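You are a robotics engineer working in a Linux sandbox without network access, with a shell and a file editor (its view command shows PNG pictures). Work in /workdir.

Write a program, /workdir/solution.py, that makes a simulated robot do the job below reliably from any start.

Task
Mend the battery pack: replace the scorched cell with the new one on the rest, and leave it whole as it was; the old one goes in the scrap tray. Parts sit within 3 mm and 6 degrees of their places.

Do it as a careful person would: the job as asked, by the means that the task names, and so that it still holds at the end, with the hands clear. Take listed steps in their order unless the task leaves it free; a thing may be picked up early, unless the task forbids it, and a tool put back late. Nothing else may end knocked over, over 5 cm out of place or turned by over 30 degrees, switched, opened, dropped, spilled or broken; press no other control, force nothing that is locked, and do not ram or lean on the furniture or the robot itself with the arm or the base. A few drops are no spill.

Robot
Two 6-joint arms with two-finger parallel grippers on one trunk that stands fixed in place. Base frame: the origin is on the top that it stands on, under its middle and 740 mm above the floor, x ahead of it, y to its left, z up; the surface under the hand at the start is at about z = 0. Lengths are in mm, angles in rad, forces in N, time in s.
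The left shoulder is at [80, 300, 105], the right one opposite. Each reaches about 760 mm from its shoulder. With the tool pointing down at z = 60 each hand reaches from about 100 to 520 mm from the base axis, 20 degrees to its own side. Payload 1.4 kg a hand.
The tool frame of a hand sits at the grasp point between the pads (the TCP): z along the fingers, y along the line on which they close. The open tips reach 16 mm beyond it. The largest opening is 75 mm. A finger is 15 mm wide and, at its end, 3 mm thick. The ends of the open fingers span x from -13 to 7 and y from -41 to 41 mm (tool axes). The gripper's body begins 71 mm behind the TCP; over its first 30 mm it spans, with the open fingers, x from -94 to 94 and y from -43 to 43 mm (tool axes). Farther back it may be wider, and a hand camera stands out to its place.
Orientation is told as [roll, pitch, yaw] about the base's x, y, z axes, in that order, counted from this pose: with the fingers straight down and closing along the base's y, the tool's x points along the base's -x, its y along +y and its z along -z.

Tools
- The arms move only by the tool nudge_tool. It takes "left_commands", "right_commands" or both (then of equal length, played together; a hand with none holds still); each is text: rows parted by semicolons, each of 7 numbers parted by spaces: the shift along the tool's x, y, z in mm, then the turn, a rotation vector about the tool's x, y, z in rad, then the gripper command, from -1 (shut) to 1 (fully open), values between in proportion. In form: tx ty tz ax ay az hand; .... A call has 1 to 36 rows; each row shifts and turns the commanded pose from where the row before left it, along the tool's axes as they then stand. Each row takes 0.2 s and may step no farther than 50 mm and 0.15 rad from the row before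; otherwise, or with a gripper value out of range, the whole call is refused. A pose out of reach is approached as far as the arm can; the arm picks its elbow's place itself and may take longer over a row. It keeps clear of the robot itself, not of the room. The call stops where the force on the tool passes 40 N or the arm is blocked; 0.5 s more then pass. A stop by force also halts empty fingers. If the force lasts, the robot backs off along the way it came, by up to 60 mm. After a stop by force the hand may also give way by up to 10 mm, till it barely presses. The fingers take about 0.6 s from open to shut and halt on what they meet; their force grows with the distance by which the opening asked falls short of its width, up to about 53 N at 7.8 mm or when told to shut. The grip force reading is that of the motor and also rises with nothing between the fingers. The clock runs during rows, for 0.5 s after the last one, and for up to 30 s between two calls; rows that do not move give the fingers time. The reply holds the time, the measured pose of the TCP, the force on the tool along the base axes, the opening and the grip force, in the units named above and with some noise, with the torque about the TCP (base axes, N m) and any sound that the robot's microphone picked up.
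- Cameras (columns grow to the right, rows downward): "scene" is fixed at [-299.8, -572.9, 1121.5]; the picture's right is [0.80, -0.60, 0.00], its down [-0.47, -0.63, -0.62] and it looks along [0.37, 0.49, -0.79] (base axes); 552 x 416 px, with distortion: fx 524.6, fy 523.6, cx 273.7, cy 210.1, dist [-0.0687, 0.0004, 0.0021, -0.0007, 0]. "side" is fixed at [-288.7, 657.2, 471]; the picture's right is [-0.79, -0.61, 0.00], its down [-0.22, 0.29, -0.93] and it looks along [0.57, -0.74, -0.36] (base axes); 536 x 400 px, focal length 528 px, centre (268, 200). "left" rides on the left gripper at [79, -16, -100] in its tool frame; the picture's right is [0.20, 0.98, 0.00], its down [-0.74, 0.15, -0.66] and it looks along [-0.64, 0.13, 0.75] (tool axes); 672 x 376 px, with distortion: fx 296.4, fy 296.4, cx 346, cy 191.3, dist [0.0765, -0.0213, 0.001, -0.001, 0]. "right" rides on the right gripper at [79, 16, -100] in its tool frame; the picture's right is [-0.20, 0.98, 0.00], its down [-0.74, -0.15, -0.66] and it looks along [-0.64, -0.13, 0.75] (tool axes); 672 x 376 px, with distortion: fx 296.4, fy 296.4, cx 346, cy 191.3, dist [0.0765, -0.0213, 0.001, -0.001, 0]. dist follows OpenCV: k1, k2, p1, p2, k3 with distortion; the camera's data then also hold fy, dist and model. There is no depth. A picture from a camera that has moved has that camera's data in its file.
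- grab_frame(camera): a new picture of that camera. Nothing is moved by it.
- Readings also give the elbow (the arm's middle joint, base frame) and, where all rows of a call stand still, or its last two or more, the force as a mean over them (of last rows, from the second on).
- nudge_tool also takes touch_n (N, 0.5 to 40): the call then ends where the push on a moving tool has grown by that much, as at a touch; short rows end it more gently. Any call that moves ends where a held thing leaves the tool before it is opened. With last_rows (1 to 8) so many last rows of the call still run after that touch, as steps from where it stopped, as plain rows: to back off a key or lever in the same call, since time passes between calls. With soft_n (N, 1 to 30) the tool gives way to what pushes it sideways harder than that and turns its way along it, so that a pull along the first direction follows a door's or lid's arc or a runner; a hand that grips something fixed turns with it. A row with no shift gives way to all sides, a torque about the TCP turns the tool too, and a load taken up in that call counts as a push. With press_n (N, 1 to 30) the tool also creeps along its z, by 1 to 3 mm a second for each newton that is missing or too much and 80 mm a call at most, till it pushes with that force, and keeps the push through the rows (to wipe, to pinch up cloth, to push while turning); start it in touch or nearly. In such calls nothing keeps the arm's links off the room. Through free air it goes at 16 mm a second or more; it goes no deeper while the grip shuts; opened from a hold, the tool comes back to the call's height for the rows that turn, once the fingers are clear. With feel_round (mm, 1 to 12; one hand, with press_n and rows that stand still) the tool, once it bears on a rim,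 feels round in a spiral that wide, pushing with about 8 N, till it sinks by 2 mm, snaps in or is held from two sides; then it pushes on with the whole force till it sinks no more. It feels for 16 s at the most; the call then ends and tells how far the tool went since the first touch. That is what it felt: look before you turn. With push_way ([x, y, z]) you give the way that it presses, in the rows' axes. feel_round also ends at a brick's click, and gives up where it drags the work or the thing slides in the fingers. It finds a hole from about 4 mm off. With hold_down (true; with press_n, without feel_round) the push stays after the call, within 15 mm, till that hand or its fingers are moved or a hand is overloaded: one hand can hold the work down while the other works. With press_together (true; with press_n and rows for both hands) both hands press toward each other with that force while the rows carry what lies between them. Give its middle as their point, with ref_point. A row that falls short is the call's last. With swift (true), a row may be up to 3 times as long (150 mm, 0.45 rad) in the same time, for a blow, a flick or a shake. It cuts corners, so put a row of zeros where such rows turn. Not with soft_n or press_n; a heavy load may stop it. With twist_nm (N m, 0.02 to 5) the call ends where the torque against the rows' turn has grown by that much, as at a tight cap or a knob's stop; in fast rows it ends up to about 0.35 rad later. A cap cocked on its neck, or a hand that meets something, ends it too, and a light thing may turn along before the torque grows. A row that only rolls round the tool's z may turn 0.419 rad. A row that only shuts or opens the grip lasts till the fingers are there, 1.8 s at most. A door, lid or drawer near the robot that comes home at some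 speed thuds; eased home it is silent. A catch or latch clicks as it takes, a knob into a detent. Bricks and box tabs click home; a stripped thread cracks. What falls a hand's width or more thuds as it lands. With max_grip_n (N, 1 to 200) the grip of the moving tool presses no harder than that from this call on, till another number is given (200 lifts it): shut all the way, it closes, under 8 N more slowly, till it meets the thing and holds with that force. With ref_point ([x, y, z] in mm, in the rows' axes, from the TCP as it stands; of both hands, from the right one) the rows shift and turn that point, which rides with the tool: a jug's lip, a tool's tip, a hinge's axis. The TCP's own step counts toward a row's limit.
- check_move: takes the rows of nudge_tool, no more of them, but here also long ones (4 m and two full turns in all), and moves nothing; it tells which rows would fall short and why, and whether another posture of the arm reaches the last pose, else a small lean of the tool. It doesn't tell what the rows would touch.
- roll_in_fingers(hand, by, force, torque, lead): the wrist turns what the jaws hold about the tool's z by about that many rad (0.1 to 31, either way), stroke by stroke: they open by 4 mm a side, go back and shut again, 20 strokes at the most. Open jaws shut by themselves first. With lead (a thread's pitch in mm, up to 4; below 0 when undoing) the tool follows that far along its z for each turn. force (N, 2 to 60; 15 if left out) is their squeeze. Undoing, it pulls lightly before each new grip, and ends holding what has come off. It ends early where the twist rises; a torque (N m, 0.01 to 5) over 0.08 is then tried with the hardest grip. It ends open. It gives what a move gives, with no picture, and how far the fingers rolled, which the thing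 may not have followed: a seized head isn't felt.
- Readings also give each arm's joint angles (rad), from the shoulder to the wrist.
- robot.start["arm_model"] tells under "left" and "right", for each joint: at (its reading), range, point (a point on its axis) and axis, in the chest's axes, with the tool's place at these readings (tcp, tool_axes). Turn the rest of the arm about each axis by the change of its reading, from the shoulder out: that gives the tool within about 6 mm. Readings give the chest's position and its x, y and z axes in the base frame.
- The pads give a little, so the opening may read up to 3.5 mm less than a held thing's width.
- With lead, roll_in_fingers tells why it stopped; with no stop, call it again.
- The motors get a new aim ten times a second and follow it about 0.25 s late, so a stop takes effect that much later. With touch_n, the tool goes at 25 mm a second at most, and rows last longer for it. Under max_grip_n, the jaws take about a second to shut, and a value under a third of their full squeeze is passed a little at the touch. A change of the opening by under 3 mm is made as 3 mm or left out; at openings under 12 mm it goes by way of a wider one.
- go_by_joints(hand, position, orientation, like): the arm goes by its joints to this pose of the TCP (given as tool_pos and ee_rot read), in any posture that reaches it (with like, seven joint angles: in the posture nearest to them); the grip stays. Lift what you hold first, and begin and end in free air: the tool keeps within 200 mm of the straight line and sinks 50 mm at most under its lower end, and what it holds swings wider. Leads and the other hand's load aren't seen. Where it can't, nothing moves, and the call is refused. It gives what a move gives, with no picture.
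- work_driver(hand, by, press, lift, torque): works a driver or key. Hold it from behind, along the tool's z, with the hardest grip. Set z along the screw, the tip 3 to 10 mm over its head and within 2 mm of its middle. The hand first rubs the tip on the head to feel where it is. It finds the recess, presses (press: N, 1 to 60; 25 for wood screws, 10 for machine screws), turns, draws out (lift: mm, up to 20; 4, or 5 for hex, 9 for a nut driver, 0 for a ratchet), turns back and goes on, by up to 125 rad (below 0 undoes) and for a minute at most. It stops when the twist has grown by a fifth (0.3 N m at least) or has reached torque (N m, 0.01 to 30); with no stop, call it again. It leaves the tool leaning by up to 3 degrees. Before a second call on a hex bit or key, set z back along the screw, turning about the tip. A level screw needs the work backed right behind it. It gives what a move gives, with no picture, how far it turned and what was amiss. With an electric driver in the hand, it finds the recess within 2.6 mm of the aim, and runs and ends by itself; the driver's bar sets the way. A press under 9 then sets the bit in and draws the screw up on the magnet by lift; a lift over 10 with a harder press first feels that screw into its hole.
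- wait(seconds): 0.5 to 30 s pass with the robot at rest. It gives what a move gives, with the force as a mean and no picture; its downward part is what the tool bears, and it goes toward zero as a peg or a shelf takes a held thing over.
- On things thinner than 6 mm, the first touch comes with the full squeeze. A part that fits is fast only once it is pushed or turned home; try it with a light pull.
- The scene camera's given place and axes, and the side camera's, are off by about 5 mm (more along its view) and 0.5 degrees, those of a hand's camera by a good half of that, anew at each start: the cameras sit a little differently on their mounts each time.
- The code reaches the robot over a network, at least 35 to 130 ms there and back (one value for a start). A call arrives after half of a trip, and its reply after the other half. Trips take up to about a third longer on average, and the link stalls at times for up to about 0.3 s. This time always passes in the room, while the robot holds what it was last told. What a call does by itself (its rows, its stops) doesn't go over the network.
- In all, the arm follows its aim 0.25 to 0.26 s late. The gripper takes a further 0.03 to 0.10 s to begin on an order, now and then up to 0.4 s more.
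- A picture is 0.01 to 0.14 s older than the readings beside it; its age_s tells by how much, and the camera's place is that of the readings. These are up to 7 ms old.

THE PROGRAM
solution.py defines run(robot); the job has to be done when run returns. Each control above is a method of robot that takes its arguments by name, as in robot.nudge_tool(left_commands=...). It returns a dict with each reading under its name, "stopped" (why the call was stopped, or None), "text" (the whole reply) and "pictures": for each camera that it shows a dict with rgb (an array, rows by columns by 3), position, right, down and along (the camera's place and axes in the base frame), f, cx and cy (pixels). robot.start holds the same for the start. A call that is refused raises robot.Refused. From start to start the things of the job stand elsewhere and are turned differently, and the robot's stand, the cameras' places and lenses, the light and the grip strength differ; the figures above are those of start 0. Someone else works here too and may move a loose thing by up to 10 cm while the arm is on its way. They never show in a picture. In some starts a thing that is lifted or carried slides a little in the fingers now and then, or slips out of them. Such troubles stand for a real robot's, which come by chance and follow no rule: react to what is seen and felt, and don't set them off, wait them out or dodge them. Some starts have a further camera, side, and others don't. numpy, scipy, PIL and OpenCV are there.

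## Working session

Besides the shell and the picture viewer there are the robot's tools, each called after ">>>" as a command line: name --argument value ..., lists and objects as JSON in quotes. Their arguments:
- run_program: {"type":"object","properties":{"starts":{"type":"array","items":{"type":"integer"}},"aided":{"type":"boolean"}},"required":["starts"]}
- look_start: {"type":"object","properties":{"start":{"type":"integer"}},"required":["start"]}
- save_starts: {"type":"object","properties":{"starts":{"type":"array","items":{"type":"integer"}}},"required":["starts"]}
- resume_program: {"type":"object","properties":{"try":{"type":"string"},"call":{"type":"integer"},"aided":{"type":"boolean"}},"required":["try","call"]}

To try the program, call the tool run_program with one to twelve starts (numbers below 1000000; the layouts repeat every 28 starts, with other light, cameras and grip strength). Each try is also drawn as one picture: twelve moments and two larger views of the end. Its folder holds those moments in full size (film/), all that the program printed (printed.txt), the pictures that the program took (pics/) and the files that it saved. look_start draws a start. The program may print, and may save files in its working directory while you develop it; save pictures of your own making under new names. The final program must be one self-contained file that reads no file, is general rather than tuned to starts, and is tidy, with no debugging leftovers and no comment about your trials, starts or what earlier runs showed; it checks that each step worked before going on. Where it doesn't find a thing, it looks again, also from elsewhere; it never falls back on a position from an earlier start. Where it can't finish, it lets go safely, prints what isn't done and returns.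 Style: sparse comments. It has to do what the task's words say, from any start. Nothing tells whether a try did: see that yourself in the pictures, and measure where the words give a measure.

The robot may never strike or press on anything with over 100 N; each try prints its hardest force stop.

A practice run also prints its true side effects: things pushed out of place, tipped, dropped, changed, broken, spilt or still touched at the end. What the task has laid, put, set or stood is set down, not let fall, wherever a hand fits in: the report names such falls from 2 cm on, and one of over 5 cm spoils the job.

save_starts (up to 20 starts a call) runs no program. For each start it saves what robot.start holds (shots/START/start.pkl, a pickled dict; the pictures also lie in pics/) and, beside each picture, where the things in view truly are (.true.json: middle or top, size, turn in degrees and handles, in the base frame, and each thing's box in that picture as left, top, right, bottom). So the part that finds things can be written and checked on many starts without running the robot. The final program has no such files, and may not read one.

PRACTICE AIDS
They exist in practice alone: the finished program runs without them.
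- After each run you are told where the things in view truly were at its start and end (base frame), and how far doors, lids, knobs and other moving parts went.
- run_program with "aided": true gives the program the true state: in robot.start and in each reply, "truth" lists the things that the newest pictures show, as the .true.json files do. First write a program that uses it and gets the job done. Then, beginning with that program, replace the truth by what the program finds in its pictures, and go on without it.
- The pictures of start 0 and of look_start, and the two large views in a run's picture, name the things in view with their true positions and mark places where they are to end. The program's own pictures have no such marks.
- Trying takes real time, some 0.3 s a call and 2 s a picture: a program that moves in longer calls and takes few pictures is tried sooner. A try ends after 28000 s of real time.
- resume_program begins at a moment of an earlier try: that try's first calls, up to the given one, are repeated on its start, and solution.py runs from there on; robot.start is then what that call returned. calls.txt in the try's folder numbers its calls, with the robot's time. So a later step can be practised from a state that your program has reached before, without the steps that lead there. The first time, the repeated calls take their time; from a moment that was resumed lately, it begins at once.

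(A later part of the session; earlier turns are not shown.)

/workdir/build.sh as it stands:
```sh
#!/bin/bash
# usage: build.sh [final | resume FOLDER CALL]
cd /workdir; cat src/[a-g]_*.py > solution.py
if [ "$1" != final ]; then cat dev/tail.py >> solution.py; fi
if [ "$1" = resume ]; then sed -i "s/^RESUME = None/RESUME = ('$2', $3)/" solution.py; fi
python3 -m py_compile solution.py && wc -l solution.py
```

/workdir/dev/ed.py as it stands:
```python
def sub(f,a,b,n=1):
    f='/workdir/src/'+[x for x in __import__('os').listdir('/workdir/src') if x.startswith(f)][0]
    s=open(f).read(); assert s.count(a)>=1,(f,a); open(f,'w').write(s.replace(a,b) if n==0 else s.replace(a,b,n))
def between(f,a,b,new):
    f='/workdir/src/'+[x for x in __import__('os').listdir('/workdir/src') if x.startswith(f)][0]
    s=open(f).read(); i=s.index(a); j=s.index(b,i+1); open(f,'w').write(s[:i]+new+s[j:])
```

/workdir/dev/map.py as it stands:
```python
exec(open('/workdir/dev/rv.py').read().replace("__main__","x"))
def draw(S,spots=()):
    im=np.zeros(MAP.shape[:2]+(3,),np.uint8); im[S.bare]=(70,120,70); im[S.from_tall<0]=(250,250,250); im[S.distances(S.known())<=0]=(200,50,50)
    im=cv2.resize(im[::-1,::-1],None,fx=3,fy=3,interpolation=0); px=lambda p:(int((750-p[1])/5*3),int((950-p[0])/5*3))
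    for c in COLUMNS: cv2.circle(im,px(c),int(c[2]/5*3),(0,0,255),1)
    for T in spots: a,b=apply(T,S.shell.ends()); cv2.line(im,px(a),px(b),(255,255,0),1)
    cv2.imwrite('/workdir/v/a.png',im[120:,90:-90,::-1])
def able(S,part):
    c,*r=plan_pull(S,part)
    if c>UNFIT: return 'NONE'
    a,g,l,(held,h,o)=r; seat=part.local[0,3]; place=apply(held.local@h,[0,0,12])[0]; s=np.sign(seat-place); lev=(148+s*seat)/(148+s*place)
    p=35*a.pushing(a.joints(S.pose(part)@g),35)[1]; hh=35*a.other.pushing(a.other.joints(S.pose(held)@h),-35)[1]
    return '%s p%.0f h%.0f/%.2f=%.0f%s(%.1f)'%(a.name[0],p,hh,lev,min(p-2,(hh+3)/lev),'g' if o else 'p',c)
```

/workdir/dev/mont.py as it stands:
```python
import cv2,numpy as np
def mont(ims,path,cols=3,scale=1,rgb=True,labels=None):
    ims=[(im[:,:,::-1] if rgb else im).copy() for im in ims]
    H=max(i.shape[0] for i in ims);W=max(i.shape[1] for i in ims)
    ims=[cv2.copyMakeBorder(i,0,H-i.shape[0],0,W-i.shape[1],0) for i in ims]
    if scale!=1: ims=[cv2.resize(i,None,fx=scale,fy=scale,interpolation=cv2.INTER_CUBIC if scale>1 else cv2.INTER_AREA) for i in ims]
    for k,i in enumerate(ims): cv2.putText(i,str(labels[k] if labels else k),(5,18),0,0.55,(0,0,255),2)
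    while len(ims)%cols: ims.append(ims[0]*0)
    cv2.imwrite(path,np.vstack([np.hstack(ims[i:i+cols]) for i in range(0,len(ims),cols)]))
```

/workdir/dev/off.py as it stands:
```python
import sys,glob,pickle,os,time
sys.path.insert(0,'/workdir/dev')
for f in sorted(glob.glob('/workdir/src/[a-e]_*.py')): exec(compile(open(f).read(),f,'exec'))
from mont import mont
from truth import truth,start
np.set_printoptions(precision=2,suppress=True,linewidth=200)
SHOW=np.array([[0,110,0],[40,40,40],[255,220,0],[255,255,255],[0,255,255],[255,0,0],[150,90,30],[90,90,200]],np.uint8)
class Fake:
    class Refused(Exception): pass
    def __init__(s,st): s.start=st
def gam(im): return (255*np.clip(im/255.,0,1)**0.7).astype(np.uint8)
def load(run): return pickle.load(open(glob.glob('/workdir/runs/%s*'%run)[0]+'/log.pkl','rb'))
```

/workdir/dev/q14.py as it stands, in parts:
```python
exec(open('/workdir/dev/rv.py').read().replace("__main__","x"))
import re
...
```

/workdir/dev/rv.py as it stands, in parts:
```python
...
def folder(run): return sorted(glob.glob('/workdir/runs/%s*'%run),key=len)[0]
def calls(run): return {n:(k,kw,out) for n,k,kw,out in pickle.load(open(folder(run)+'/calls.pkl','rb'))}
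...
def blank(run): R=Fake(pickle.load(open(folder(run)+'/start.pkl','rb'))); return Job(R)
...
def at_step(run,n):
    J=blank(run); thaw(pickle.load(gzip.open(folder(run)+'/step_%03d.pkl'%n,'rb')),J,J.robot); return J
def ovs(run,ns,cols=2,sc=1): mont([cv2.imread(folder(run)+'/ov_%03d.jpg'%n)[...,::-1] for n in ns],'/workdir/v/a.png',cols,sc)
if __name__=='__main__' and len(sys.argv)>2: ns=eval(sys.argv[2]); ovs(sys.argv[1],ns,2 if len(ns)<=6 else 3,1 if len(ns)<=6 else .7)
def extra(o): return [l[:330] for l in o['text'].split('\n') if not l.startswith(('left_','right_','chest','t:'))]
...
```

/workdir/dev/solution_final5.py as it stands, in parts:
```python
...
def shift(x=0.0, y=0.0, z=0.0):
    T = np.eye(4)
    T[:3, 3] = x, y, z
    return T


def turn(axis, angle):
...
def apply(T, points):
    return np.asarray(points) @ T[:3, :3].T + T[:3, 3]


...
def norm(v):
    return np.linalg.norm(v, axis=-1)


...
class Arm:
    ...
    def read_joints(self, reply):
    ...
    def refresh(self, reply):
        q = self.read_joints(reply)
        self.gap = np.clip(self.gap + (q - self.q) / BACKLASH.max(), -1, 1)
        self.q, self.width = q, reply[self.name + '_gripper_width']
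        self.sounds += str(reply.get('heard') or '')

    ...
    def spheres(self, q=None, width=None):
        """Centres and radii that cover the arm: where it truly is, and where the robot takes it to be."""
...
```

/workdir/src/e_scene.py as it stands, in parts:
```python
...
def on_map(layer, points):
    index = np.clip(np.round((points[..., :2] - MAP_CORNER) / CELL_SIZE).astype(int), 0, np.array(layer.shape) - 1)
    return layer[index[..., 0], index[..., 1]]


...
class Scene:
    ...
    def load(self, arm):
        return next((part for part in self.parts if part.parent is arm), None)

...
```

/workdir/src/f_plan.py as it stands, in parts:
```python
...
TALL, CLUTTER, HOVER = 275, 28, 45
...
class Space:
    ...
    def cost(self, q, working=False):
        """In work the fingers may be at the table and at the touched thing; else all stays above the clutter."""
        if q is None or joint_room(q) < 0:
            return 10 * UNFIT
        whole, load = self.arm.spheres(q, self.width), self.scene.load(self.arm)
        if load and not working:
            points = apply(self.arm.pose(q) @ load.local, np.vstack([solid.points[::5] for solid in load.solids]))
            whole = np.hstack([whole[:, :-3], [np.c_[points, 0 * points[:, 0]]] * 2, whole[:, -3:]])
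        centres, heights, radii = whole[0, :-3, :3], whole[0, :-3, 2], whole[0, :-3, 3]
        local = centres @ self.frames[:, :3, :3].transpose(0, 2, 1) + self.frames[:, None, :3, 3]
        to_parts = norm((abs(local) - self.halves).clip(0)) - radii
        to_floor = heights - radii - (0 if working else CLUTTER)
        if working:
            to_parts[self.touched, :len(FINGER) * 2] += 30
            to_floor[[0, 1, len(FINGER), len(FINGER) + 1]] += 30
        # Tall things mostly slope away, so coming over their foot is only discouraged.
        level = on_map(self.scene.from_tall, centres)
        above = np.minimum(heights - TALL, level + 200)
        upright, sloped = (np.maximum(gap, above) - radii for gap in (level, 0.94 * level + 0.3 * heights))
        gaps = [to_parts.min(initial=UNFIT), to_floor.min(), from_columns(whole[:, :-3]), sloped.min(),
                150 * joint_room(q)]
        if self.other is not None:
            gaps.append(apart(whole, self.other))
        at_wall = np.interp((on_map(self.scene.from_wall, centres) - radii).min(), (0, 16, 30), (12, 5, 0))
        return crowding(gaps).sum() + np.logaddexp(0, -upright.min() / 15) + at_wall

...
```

>>> look_start --start 4009

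```text
t: 0.0
left_tool_pos: [400.3, 292.1, 110.5]
left_ee_rot: [-0.019, -0.005, 0.01]
left_force: [-0.2, -0.8, 0.6]
left_wrist_torque: [-0.04, -0.03, 0.0]
left_gripper_width: 75.0
left_grasp_force: 0.1
left_joint angles: [0.01, 0.433, 0.0, 1.354, 1.349, 1.552, 0.021]
left_elbow: [190.8, 299.0, 345.0]
right_tool_pos: [299.2, -239.4, 125.5]
right_ee_rot: [0.019, 0.005, 0.017]
right_force: [0.0, 0.6, -0.7]
right_wrist_torque: [-0.03, 0.0, 0.0]
right_gripper_width: 75.0
right_grasp_force: 0.1
right_joint angles: [0.202, 0.066, 0.0, 1.756, 1.319, 1.552, 0.185]
right_elbow: [96.9, -292.1, 368.0]
chest position: [-0.1, 0.0, 105.0]
chest axes: [[1.0, 0.0, 0.0], [0.0, 1.0, 0.0], [0.0, 0.0, 1.0]]
pictures: runs/066_start4009/pics/000_scene.png, runs/066_start4009/pics/000_right.png, runs/066_start4009/pics/000_left.png, runs/066_start4009/pics/000_side.png
```

View /workdir/runs/066_start4009/pics/000_scene.png

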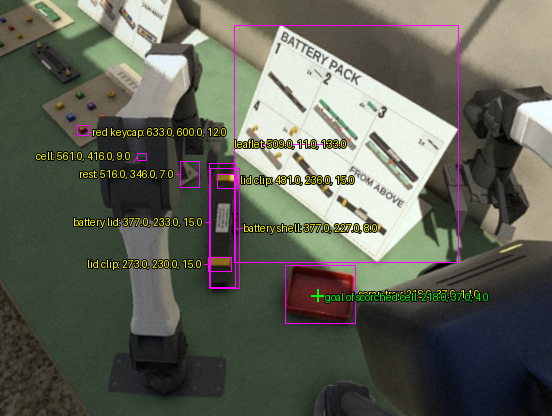

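```bash
cd /workdir; cat > /tmp/t3.py <<'E'
exec(open('/workdir/dev/map.py').read())
run='065_start4009'
C=calls(run)
for n in (308,310,311,312):
    k,kw,o=C[n]; print(n,k,o['right_tool_pos'],o['right_ee_rot'],o['right_elbow'],o['right_force'],o['right_joint angles'],extra(o)[:2], len(kw.get('right_commands','').split(';')))
J=at_step(run,309); S=J.scene
draw(S)
im=cv2.imread('/workdir/v/a.png'); px=lambda p:(int((750-p[1])/5*3)-90,int((950-p[0])/5*3)-120)
im[cv2.resize(np.uint8(S.from_wall<=0)[::-1,::-1],None,fx=3,fy=3,interpolation=0)[120:,90:-90]>0]//=2
a=J.arms[1]; a.refresh(C[311][2]); print(a.q)
for x,y,z,r in a.spheres()[0]:
    cv2.circle(im,px((x,y)),int(r/5*3),(0,255,255),1)
print(a.spheres()[0][-14:].round())
print(on_map(S.from_wall,a.spheres()[0][:,:3])-a.spheres()[0][:,3])
cv2.imwrite('/workdir/v/a.png',im)
E
python3 /tmp/t3.py
```

```text
308 nudge_tool [319.2, 147.7, 78.0] [0.037, -0.402, 1.548] [180.9, -106.9, 268.1] [-5.3, -7.0, -2.6] [1.011, 0.908, 0.0, 0.702, 1.201, 1.337, -0.504] ["left joints allow a turn about the tool's z of: [2.443, -1.745]", 'stops so far: 1'] 1
310 nudge_tool [319.4, 148.0, 78.1] [0.037, -0.403, 1.548] [180.9, -107.0, 267.0] [-3.7, -7.0, -2.9] [1.011, 0.908, 0.0, 0.7, 1.201, 1.337, -0.504] ["left joints allow a turn about the tool's z of: [1.571, -1.571]", 'stops so far: 1'] 1
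311 nudge_tool [347.8, -219.8, 111.2] [-0.073, -0.229, 1.051] [85.1, -292.0, 368.9] [-3.6, -2.2, -1.2] [0.314, 0.024, 0.0, 1.843, 1.056, 1.473, -0.717] ["right joints allow a turn about the tool's z of: [2.967, -1.396]", 'the right forearm leant on something, up to 23 N'] 31
312 go_by_joints [346.6, -219.4, 111.6] [-0.07, -0.229, 1.03] [85.1, -292.0, 368.9] [-1.2, -0.6, -0.9] [0.316, 0.023, 0.0, 1.843, 1.058, 1.475, -0.696] ['the right forearm leant on something, up to 4 N', 'stops so far: 2'] 1
[ 0.31  0.02  0.27  1.06  0.1  -0.72]
[[ 319. -179.  194.   14.]
 [ 373. -210.  199.   14.]
 [ 301. -212.  188.   14.]
 [ 355. -243.  193.   14.]
 [ 380. -189.  288.   48.]
 [ 341. -202.  366.   52.]
 [ 276. -224.  372.   38.]
 [ 230. -240.  386.   38.]
 [ 185. -255.  400.   38.]
 [ 137. -272.  404.   42.]
 [  83. -291.  369.   48.]
 [  80. -292.  300.   42.]
 [  78. -293.  235.   42.]
 [  76. -294.  170.   42.]]
[102.66 105.73 101.73 102.79 110.28 103.28 112.24  84.92  80.92  73.46  67.46  81.62  64.46  83.59  61.92  97.28  73.08 102.    77.14  80.73  72.99  87.59 109.79 141.56  77.92 131.    69.22 123.93
  60.33  43.92  64.73 107.   131.71 152.92 175.08 192.42 201.98 198.42 201.98]
```

View /workdir/v/a.png

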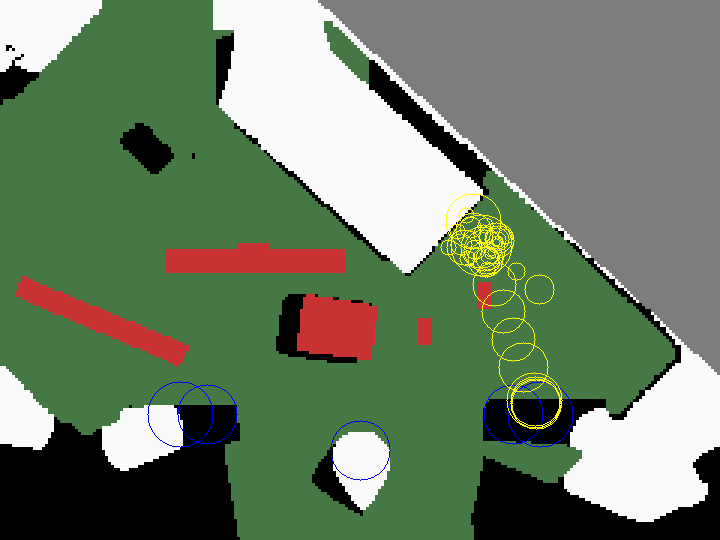

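```bash
cd /workdir; cat > /tmp/t4.py <<'E'
import glob,pickle,re
fs=sorted(glob.glob('/workdir/runs/0[3-6]*/calls.pkl')); print(len(fs))
for f in fs:
    try: L=pickle.load(open(f,'rb'))
    except Exception as e: continue
    for n,k,kw,o in L:
        m=[l for l in o['text'].split('\n') if 'leant' in l or 'outside' in l or 'struck' in l or 'brushed' in l]
        if m: print(f.split('/')[3],n,[x[:110] for x in m], o.get('left_tool_pos' if 'left' in m[0] else 'right_tool_pos'))
E
python3 /tmp/t4.py | cut -c1-260 | tail -40
```

```text
104
030_start3 97 ['stopped in row 6 (left hand): the arm was blocked (hand on something outside); the commanded pose is now the m'] [271.3, -147.6, 27.3]
030_start3 110 ['stopped in row 4 (left hand): the arm was blocked (hand on something outside); the commanded pose is now the m'] [276.1, -136.1, 26.7]
030_start3 121 ['stopped in row 1 (left hand): the arm was blocked (hand on something outside); the commanded pose is now the m'] [275.2, -147.8, 26.9]
030_start8 111 ['stopped in row 1 (right hand): the arm was blocked (hand on something outside); the commanded pose is now the '] [192.1, -131.9, 33.3]
032_start9 123 ['the left forearm leant on something, up to 8 N'] [-193.8, 54.6, 318.7]
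032_start9 124 ['the left forearm leant on something, up to 6 N'] [-193.6, 55.1, 318.8]
035_start21 51 ['the right upper arm leant on something, up to 11 N'] [104.1, -127.9, 95.8]
035_start21 53 ['the right upper arm leant on something, up to 15 N'] [113.9, -114.9, 52.2]
043_start2037 253 ['the right forearm leant on something, up to 16 N'] [237.7, -277.2, 437.7]
053_start3017 82 ['the right forearm leant on something, up to 15 N'] [209.7, -271.6, 116.7]
053_start3017 258 ['the right forearm leant on something, up to 11 N'] [270.8, -327.3, 98.4]
053_start3017 260 ['the right forearm leant on something, up to 10 N'] [273.2, -316.0, 41.2]
065_start4009 311 ['the right forearm leant on something, up to 23 N', 'stopped in row 29 (right hand): the arm was blocked (forearm on something outside); the commanded pose is now '] [347.8, -219.8, 111.2]
065_start4009 312 ['the right forearm leant on something, up to 4 N'] [346.6, -219.4, 111.6]
```

```bash
cd /workdir; head -c 600 runs/065_start4009/calls.txt; ls runs/065_start4009 | grep -v "look_\|ov_\|step_"; grep -l "leant" runs/*/*.txt | head; ls runs | cut -c1-3 | uniq -c | tail -22 | tr '\n' ';'
```

```text
1 2.1 s go_by_joints
2 5.5 s nudge_tool
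3 6.3 s go_by_joints
4 9.9 s nudge_tool
5 17.4 s nudge_tool
6 17.5 s grab_frame
7 21.6 s nudge_tool
8 21.7 s grab_frame
9 28.6 s nudge_tool
10 28.7 s grab_frame
11 32.4 s nudge_tool
12 32.5 s grab_frame
13 38.6 s nudge_tool
14 46.0 s nudge_tool
15 46.1 s grab_frame
16 50.3 s nudge_tool
17 50.4 s grab_frame
18 57.2 s nudge_tool
19 57.4 s grab_frame
20 61.2 s nudge_tool
21 61.3 s grab_frame
22 67.6 s nudge_tool
23 72.0 s nudge_tool
24 72.1 s grab_frame
25 103.7 s nudge_tool
26 103.8 s grab_frame
27 106.1 s nudge_tool
28 106.2 s grab_frame
29 107.4 s nudge_calls.pkl
calls.txt
film
film.png
notes.txt
pics
printed.txt
solution.py
start.pkl
runs/009_start1/printed.txt
runs/057_start3033/printed.txt
runs/058_start3033/printed.txt
     10 042;      5 043;     12 044;      1 045;      1 046;      3 047;     12 048;     12 049;      1 050;      1 051;      1 052;      6 053;      3 054;     12 055;      4 056;      1 057;      1 058;     12 059;     12 063;      1 064;      1 065;      1 066;
```

```bash
cd /workdir; cat > /tmp/t5.py <<'E'
import glob,json,numpy as np
for s in range(28):
    d={}
    for f in glob.glob('/workdir/shots/%d/pics/*.true.json'%s):
        j=json.load(open(f))
        for t in (j if isinstance(j,list) else j.get('things',j.get('truth',[]))):
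            if t.get('name')=='leaflet': d=t
    print(s,{k:v for k,v in d.items() if k not in('box','name')})
E
python3 /tmp/t5.py | cut -c1-200
```

```text
0 {'centre': [517.0, 4.0, 133.0], 'size': [420.0, 193.0, 265.0], 'yaw': -93.0, 'tilt': 0, 'foot_top_z': [0.0, 265.0]}
1 {'centre': [523.0, -34.0, 133.0], 'size': [420.0, 193.0, 265.0], 'yaw': -89.0, 'tilt': 0, 'foot_top_z': [0.0, 265.0]}
2 {'centre': [592.0, -139.0, 133.0], 'size': [420.0, 193.0, 265.0], 'yaw': -89.0, 'tilt': 0, 'foot_top_z': [0.0, 265.0]}
3 {'centre': [483.0, 53.0, 133.0], 'size': [420.0, 193.0, 265.0], 'yaw': -44.0, 'tilt': 0, 'foot_top_z': [0.0, 265.0]}
4 {'centre': [586.0, -301.0, 133.0], 'size': [420.0, 193.0, 265.0], 'yaw': -102.0, 'tilt': 0, 'foot_top_z': [0.0, 265.0]}
5 {'centre': [509.0, 11.0, 133.0], 'size': [420.0, 193.0, 265.0], 'yaw': -133.0, 'tilt': 0, 'foot_top_z': [0.0, 265.0]}
6 {'centre': [591.0, -34.0, 133.0], 'size': [420.0, 193.0, 265.0], 'yaw': -89.0, 'tilt': 0, 'foot_top_z': [0.0, 265.0]}
7 {'centre': [533.0, -3.0, 133.0], 'size': [420.0, 193.0, 265.0], 'yaw': -138.0, 'tilt': 0, 'foot_top_z': [0.0, 265.0]}
8 {}
9 {'centre': [499.0, 37.0, 133.0], 'size': [420.0, 193.0, 265.0], 'yaw': -46.0, 'tilt': 0, 'foot_top_z': [0.0, 265.0]}
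10 {'centre': [584.0, -147.0, 133.0], 'size': [420.0, 193.0, 265.0], 'yaw': -81.0, 'tilt': 0, 'foot_top_z': [0.0, 265.0]}
11 {'centre': [629.0, 238.0, 133.0], 'size': [420.0, 193.0, 265.0], 'yaw': -90.0, 'tilt': 0, 'foot_top_z': [0.0, 265.0]}
12 {'centre': [635.0, -27.0, 133.0], 'size': [420.0, 193.0, 265.0], 'yaw': -92.0, 'tilt': 0, 'foot_top_z': [0.0, 265.0]}
13 {'centre': [520.0, 2.0, 133.0], 'size': [420.0, 193.0, 265.0], 'yaw': -140.0, 'tilt': 0, 'foot_top_z': [0.0, 265.0]}
14 {'centre': [454.0, 53.0, 133.0], 'size': [420.0, 193.0, 265.0], 'yaw': -42.0, 'tilt': 0, 'foot_top_z': [0.0, 265.0]}
15 {'centre': [634.0, 620.0, 133.0], 'size': [420.0, 193.0, 265.0], 'yaw': -90.0, 'tilt': 0, 'foot_top_z': [0.0, 265.0]}
16 {}
17 {'centre': [588.0, -308.0, 133.0], 'size': [420.0, 193.0, 265.0], 'yaw': -104.0, 'tilt': 0, 'foot_top_z': [0.0, 265.0]}
18 {'centre': [634.0, -190.0, 133.0], 'size': [420.0, 193.0, 265.0], 'yaw': -90.0, 'tilt': 0, 'foot_top_z': [0.0, 265.0]}
19 {'centre': [545.0, 10.0, 133.0], 'size': [420.0, 193.0, 265.0], 'yaw': -134.0, 'tilt': 0, 'foot_top_z': [0.0, 265.0]}
20 {}
21 {'centre': [558.0, -295.0, 133.0], 'size': [420.0, 193.0, 265.0], 'yaw': 179.0, 'tilt': 0, 'foot_top_z': [0.0, 265.0]}
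22 {}
23 {'centre': [592.0, -186.0, 133.0], 'size': [420.0, 193.0, 265.0], 'yaw': -91.0, 'tilt': 0, 'foot_top_z': [0.0, 265.0]}
24 {'centre': [584.0, 670.0, 133.0], 'size': [420.0, 193.0, 265.0], 'yaw': -90.0, 'tilt': 0, 'foot_top_z': [0.0, 265.0]}
25 {}
26 {'centre': [585.0, -40.0, 133.0], 'size': [420.0, 193.0, 265.0], 'yaw': -103.0, 'tilt': 0, 'foot_top_z': [0.0, 265.0]}
27 {'centre': [610.0, -89.0, 133.0], 'size': [420.0, 193.0, 265.0], 'yaw': -95.0, 'tilt': 0, 'foot_top_z': [0.0, 265.0]}
```

```bash
cd /workdir; cat > /tmp/t6.py <<'E'
exec(open('/workdir/dev/rv.py').read().replace("__main__","x"))
import json
def leaflet(s):
    for f in glob.glob('/workdir/shots/%d/pics/*.true.json'%(s%28)):
        j=json.load(open(f))
        for t in (j if isinstance(j,list) else j.get('things',j.get('truth',[]))):
            if t.get('name')=='leaflet': return t
u,t=np.meshgrid(np.linspace(-210,210,43),np.linspace(0,1,31))
board=np.c_[u.ravel(),-96.5+135*t.ravel(),265*t.ravel()]
for d in sorted(glob.glob('/workdir/runs/0[4-6]*/calls.pkl')):
    run=d.split('/')[3]; s=int(run.split('start')[1]); L=leaflet(s)
    if not L: continue
    try: C=calls(run); J=blank(run)
    except Exception: continue
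    T=shift(*L['centre'][:2])@turn(Z,np.radians(L['yaw'])); P=apply(T,board)
    best=(999,)
    for n,(k,kw,o) in C.items():
        if 'left_joint angles' not in o: continue
        for a in J.arms:
            a.q=a.read_joints(o); sp=a.spheres(None,o[a.name+'_gripper_width'])[1]
            g=norm(sp[:,None,:3]-P)-sp[:,3:]; i,j=np.unravel_index(g.argmin(),g.shape)
            if g[i,j]<best[0]: best=(g[i,j],n,a.name,i,board[j].round())
    if best[0]<35: print(run,s%28,'%.0f'%best[0],*best[1:])
E
python3 /tmp/t6.py
```

```text
041_start2019 3 15 1 left 7 [-210.   -6.  177.]
043_start2035 19 23 121 left 3 [210. -70.  53.]
043_start2037 21 7 248 right 20 [ 70. -65.  62.]
047_start2063 19 -16 49 right 20 [210. -38. 115.]
047_start2091 19 1 50 right 20 [200. -56.  80.]
053_start3014 18 22 316 left 0 [-180.  -96.    0.]
053_start3017 21 3 265 right 20 [210.   2. 194.]
056_start3027 3 15 1 left 7 [-210.   -6.  177.]
056_start3029 5 18 1 right 29 [210.  38. 265.]
056_start3031 7 14 137 right 24 [170. -60.  71.]
059_start4007 3 15 1 left 7 [-210.   -6.  177.]
059_start4009 5 16 242 right 24 [110. -60.  71.]
059_start4011 7 13 86 right 7 [210. -96.   0.]
059_start4017 13 9 52 right 7 [210. -92.   9.]
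059_start4018 14 28 1 left 7 [-210.   38.  265.]
059_start4023 19 27 1 right 29 [210.  38. 265.]
059_start4025 21 30 1 right 7 [210.  38. 265.]
059_start4053 21 -0 307 right 29 [210.  38. 265.]
059_start4081 21 9 330 right 29 [210.  16. 221.]
063_start4009 5 18 218 right 24 [110. -60.  71.]
063_start4025 21 13 170 right 20 [ 30. -70.  53.]
063_start5013 1 35 3 right 23 [210.  -2. 186.]
063_start5015 3 15 1 left 7 [-210.   -6.  177.]
063_start5025 13 7 52 right 7 [210. -92.   9.]
063_start5054 14 23 1 left 7 [-210.   38.  265.]
064_start5054 14 26 388 left 29 [-210.   20.  230.]
065_start4009 5 -13 311 right 29 [210.  38. 265.]
```

```bash
cd /workdir; cat > /tmp/t7.py <<'E'
exec(open('/tmp/t6.py').read().split("for d in sorted")[0])
for d in sorted(glob.glob('/workdir/runs/05[369]*/calls.pkl')+glob.glob('/workdir/runs/06*/calls.pkl')+glob.glob('/workdir/runs/047*/calls.pkl')):
    run=d.split('/')[3]; s=int(run.split('start')[1]); L=leaflet(s)
    if not L: continue
    C=calls(run); steps=sorted(int(f[-7:-4]) for f in glob.glob(folder(run)+'/step_*'))
    try: J=at_step(run,steps[min(2,len(steps)-1)]); S=J.scene; S.from_wall
    except Exception as e: print(run,e); continue
    T=shift(*L['centre'][:2])@turn(Z,np.radians(L['yaw'])); P=apply(T,board)
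    foot=on_map(S.from_wall,apply(T,[[-200,-96,0],[0,-96,0],[200,-96,0]])).round()
    rows=[]
    for n,(k,kw,o) in C.items():
        if 'left_joint angles' not in o or n<23: continue
        for a in J.arms:
            a.q=a.read_joints(o); both_=a.spheres(None,o[a.name+'_gripper_width']); sp=both_[1]
            g=(norm(sp[:,None,:3]-P)-sp[:,3:]).min()
            c,r=both_[0,:-3,:3],both_[0,:-3,3]; level=on_map(S.from_tall,c); up=np.maximum(level,np.minimum(c[:,2]-TALL,level+200))-r
            w=on_map(S.from_wall,c); old=np.interp((w-r).min(),(0,16,30),(12,5,0)); new=np.interp(np.minimum(w-r,np.where(w<150,up+16,1e3)).min(),(0,16,30),(12,5,0))
            if new-old>1 or g<10: rows.append('%d%s:%.0f/%.0f'%(n,a.name[0],g,new-old))
    print(run,s%28,foot,len(rows),' '.join(rows[:9]))
E
python3 /tmp/t7.py | cut -c1-200
```

```text
047_start2063 19 [1000. 1000. 1000.] 12 49r:-16/0 51r:-15/0 53r:-13/0 54r:-13/0 55r:-14/0 56r:-13/0 57r:-13/0 58r:-12/0 60r:8/0
047_start2091 19 [1000. 1000. 1000.] 8 46r:3/0 48r:3/0 50r:1/0 51r:1/0 52r:1/0 53r:1/0 54r:1/0 55r:1/0
053_start3007 11 [1000. 1000. 1000.] 0 
053_start3011 15 [1000. 1000. 1000.] 0 
053_start3014 18 [1000. 1000. 1000.] 0 
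053_start3017 21 [1000. 1000. 1000.] 5 260r:7/0 262r:7/0 263r:5/0 264r:5/0 265r:3/0
056_start3027 3 [1000. 1000. 1000.] 0 
056_start3029 5 [1000. 1000. 1000.] 0 
056_start3031 7 [1000. 1000. 1000.] 0 
056_start3033 9 [1000. 1000. 1000.] 0 
059_start4005 1 [215. 220. 220.] 0 
059_start4007 3 [213. 202. 192.] 0 
059_start4009 5 [233. 230. 233.] 0 
059_start4011 7 [212. 226. 241.] 0 
059_start4013 9 [194. 198. 202.] 0 
059_start4017 13 [216. 237. 262.] 1 52r:9/0
059_start4018 14 [251. 242. 230.] 0 
059_start4023 19 [209. 209. 212.] 0 
059_start4025 21 [233. 245. 250.] 0 
059_start4041 9 [198. 202. 205.] 0 
059_start4053 21 [225. 245. 255.] 6 307r:-0/4 309r:6/4 311r:5/4 312r:13/5 313r:14/5 314r:0/5
059_start4081 21 [233. 245. 250.] 76 81r:61/2 83r:59/2 84r:59/2 85r:59/2 86r:59/2 87r:59/4 88r:59/4 89r:58/4 90r:58/4
063_start4009 5 [233. 230. 233.] 0 
063_start4025 21 [255. 260. 265.] 2 130r:89/5 150r:91/4
063_start5012 0 [215. 225. 235.] 0 
063_start5013 1 [215. 220. 220.] 0 
063_start5015 3 [210. 202. 191.] 0 
063_start5018 6 [215. 210. 210.] 0 
063_start5022 10 [300. 265. 230.] 0 
063_start5025 13 [212. 233. 255.] 1 52r:7/0
063_start5052 12 [185. 186. 195.] 0 
063_start5054 14 [247. 240. 230.] 0 
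064_start5054 14 [252. 244. 233.] 0 
065_start4009 5 [233. 230. 233.] 3 311r:-13/12 312r:-13/12 313r:-13/12
```

```bash
cd /workdir; python3 - <<'E'
exec(open('/workdir/dev/ed.py').read())
sub('f','''        # Tall things mostly slope away, so coming over their foot is only discouraged.
        level = on_map(self.scene.from_tall, centres)
''','''        # Tall things mostly lean back toward a wall, so coming over their foot is only discouraged.
        level, to_wall = on_map(self.scene.from_tall, centres), on_map(self.scene.from_wall, centres)
''')
sub('f','''        at_wall = np.interp((on_map(self.scene.from_wall, centres) - radii).min(), (0, 16, 30), (12, 5, 0))
''','''        at_wall = np.interp(np.r_[to_wall - radii, upright[to_wall < 150] + 20].min(), (0, 16, 30), (12, 5, 0))
''')
E
./build.sh; cat dev/p2.py | head -40
```

```text
2134 solution.py
import os
# kinematic dry run of the task logic
exec(open('/workdir/dev/p1.py').read().split("if __name__")[0].replace("exec(open('/workdir/dev/off.py').read().replace('[a-e]_','[a-f]_'))","exec(open('/workdir/dev/off.py').read().replace('[a-e]_','[a-g]_'))"))
import traceback,pickle
ROWS=[0]; LOG=[]
def follow(s,path,pace=30,free=True):
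    P=[s.pose(q)[:3,3] for q in [s.q]+list(path)]; ROWS[0]+=norm(np.diff(P,axis=0)).sum()/pace+6; s.q=path[-1].copy(); s.force=0; s.width=s.held_width or s.opening
Arm.follow=follow
Arm.send=lambda s,*a,**k:None
Arm.settle=lambda s,*a,**k:True
def dip(s,d,rows=3): s.q=s.q+np.eye(6)[1]*d/-jacobian(s.side,s.q)[2,1]
Arm.dip=dip
def push(s,f,q=None,rows=3):
    s.force=f
    if f<-33 and not s.weight_ or f>15: LOG.append('%.0fN'%(np.sign(f)*35*s.pushing(s.q,np.sign(f)*35)[1]))
    if f>14: s.q=s.joints(raised(s.pose(),25))
    if f<-20: s.sounds='snap'
Arm.push=push; Arm.weight_=0
h0=Job.hold_down
def hd(s,arm,part,hold,o):
    if not o: LOG.append('press%s%s'%(arm.name[0],ang(part.local@hold)))
    LOG.append('@%.0f'%apply(part.local@hold,[0,0,12])[0]); h0(s,arm,part,hold,o)
Job.hold_down=hd
def grip(s,o): s.opening=o; s.width=o or s.expect; s.held_width=0 if o else s.width
Arm.grip=grip
Arm.reset_aim=lambda s:setattr(s,'in_step',True)
g0=Job.close_on
def grasp(s,arm,part,g,o): arm.expect=part.width(g)-1; LOG.append('%s:%s%s'%(part.name[:3],arm.name[0],ang(g).replace(',+0)',')').replace(',-0)',')'))); g0(s,arm,part,g,o)
Job.close_on=grasp
l0=Job.lay_down
def lay(s,arm,base,seat): T=s.scene.pose(base)@seat; LOG.append('>%.0f,%.0f|%.0f'%(*T[:2,3],np.degrees(heading(T)))); l0(s,arm,base,seat)
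Job.lay_down=lay
def look(s,arm,wanted=()):
    for p in wanted: s.scene.root(p).seen=p.seen=1
    return 1
Job.look=look
def inspect(s):
    S=s.scene; s.view_of(S.pose(S.shell)[:3,3],[]); order=list(RNG.permutation(4)); f=np.pi*RNG.integers(2)
    for c,i in zip([S.old]+S.cells,order): c.seat=BAYS[i]@turn(Z,f); S.put(c,S.shell,c.seat,SEATED)
    S.new.seat=S.old.seat
```

```bash
cd /workdir; (timeout 550 python3 dev/p2.py "[21,5,19]" > /tmp/p2a.txt 2>&1 &); timeout 550 python3 dev/p2.py "[3,7,13,14,9]" > /tmp/p2b.txt 2>&1; sleep 5; cut -c1-330 /tmp/p2a.txt /tmp/p2b.txt
```

```text
The pack is mended.
21 78s cpu, 279s moving pac:l(+8) >195,-50|45 pressr(-19,-0) @25 -34N cli:l(+24) 28N >335,190|45 pressl(+29,-0) @-11 -35N cli:r(-8) 35N >235,-190|45 lid:l(+0) >155,110|67 pressl(+29,+0) @-13 -35N sco:r(+8) 35N >350,-98|-175 new:r(+33,+15) >515,-130|-164 new:r(+8) lid:l(+0) cli:r(+8) cli:l(-8) pac:l(+8) >377,64|174
The pack is mended.
5 51s cpu, 253s moving pac:l(+16) >315,150|90 pressl(+27,-10) @-12 -35N cli:r(-8) 32N >275,-230|90 pressr(-29,+0) @63 -18N cli:l(+32) 26N >315,390|90 lid:l(+8) >215,430|67 pressr(-29,-0) @53 -19N sco:l(-24) 31N >218,37|-128 new:l(-0,+17) lid:l(+8) cli:r(-8) cli:l(-0) pac:l(+16) >377,233|-178
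The pack is mended.
19 64s cpu, 238s moving pac:l(-8) >275,130|-68 pressl(-29,-0) @24 -35N cli:r(+24) 29N >275,-170|-68 pressr(+19,+0) @-38 -25N cli:l(-32) 24N >235,390|-90 lid:l(-0) >415,570|-68 pressl(-29,-0) @23 -34N sco:r(+24) 29N >172,12|-65 new:l(-24) lid:l(-0) cli:l(+8) cli:l(-24) pac:l(-8) >300,162|-79
The pack is mended.
3 72s cpu, 277s moving pac:r(-0) >215,-70|135 pressl(+18,-6) @-37 -30N cli:r(-24) 33N >315,-270|135 pressr(-27,-9) @12 -35N cli:l(+8) 35N >295,-10|135 lid:r(+0) >255,-350|135 pressr(-27,-9) @13 -35N sco:l(+8) 35N >355,-70|158 sco:r(+16) >494,-271|-95 new:r(-8) lid:r(+0) cli:r(+0) cli:l(+0) pac:r(-0) >250,-128|-3
The pack is mended.
7 78s cpu, 246s moving pac:l(+0) >315,50|-113 pressl(-27,+9) @12 -35N cli:r(+16) 35N >255,-190|-112 pressr(+9,-3) @-25 -30N cli:l(-40) 24N >375,330|-90 lid:l(-8) >235,390|-112 pressr(+18,-7) @-43 -26N sco:l(+32) 27N >152,39|47 new:l(-8,+17) lid:l(-8) cli:l(+0) cli:r(+16) pac:l(+0) >374,204|-173
The pack is mended.
13 90s cpu, 247s moving pac:l(-8) >295,50|-113 pressl(-27,+9) @12 -35N cli:r(+16) 35N >255,-190|-113 pressr(+10,+0) @-25 -29N cli:l(-40) 24N >315,330|-90 lid:l(-8) >235,410|-112 pressl(-27,+10) @13 -35N sco:r(-16) 35N >152,71|123 new:l(-8) [path 0.6s 1.2] lid:l(-8) cli:l(+0) cli:r(+16) pac:l(-8) >372,209|-170
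The pack is mended.
14 69s cpu, 259s moving pac:r(-8) >235,-70|112 pressr(-27,-9) @25 -35N cli:l(+24) 31N >195,230|90 pressl(+9,-3) @-38 [path 0.6s 1.5] -29N cli:r(-40) 24N >295,-310|90 lid:r(-8) >235,-430|112 pressl(+18,-6) @-43 -25N sco:r(-24) 31N >473,-271|96 new:l(+16) lid:r(-8) cli:r(-0) cli:l(+16) [path 0.6s 1.2] pac:r(-8) >278,-110|-13
The pack is mended.
9 86s cpu, 266s moving pac:l(-8) >255,-10|-45 pressl(-18,+7) @24 -35N cli:r(+24) 33N >415,-230|-68 pressr(+27,+10) @-25 -35N cli:l(-16) 35N >235,250|-68 lid:r(-0) >255,-430|-45 pressl(-18,+7) @33 -32N sco:r(+24) 33N [path 0.5s 1.1] >278,-229|127 new:l(-16) lid:r(-0) cli:l(-16) cli:r(+8) pac:l(-16) >353,-54|-47 [path 0.5s 1.3]
```

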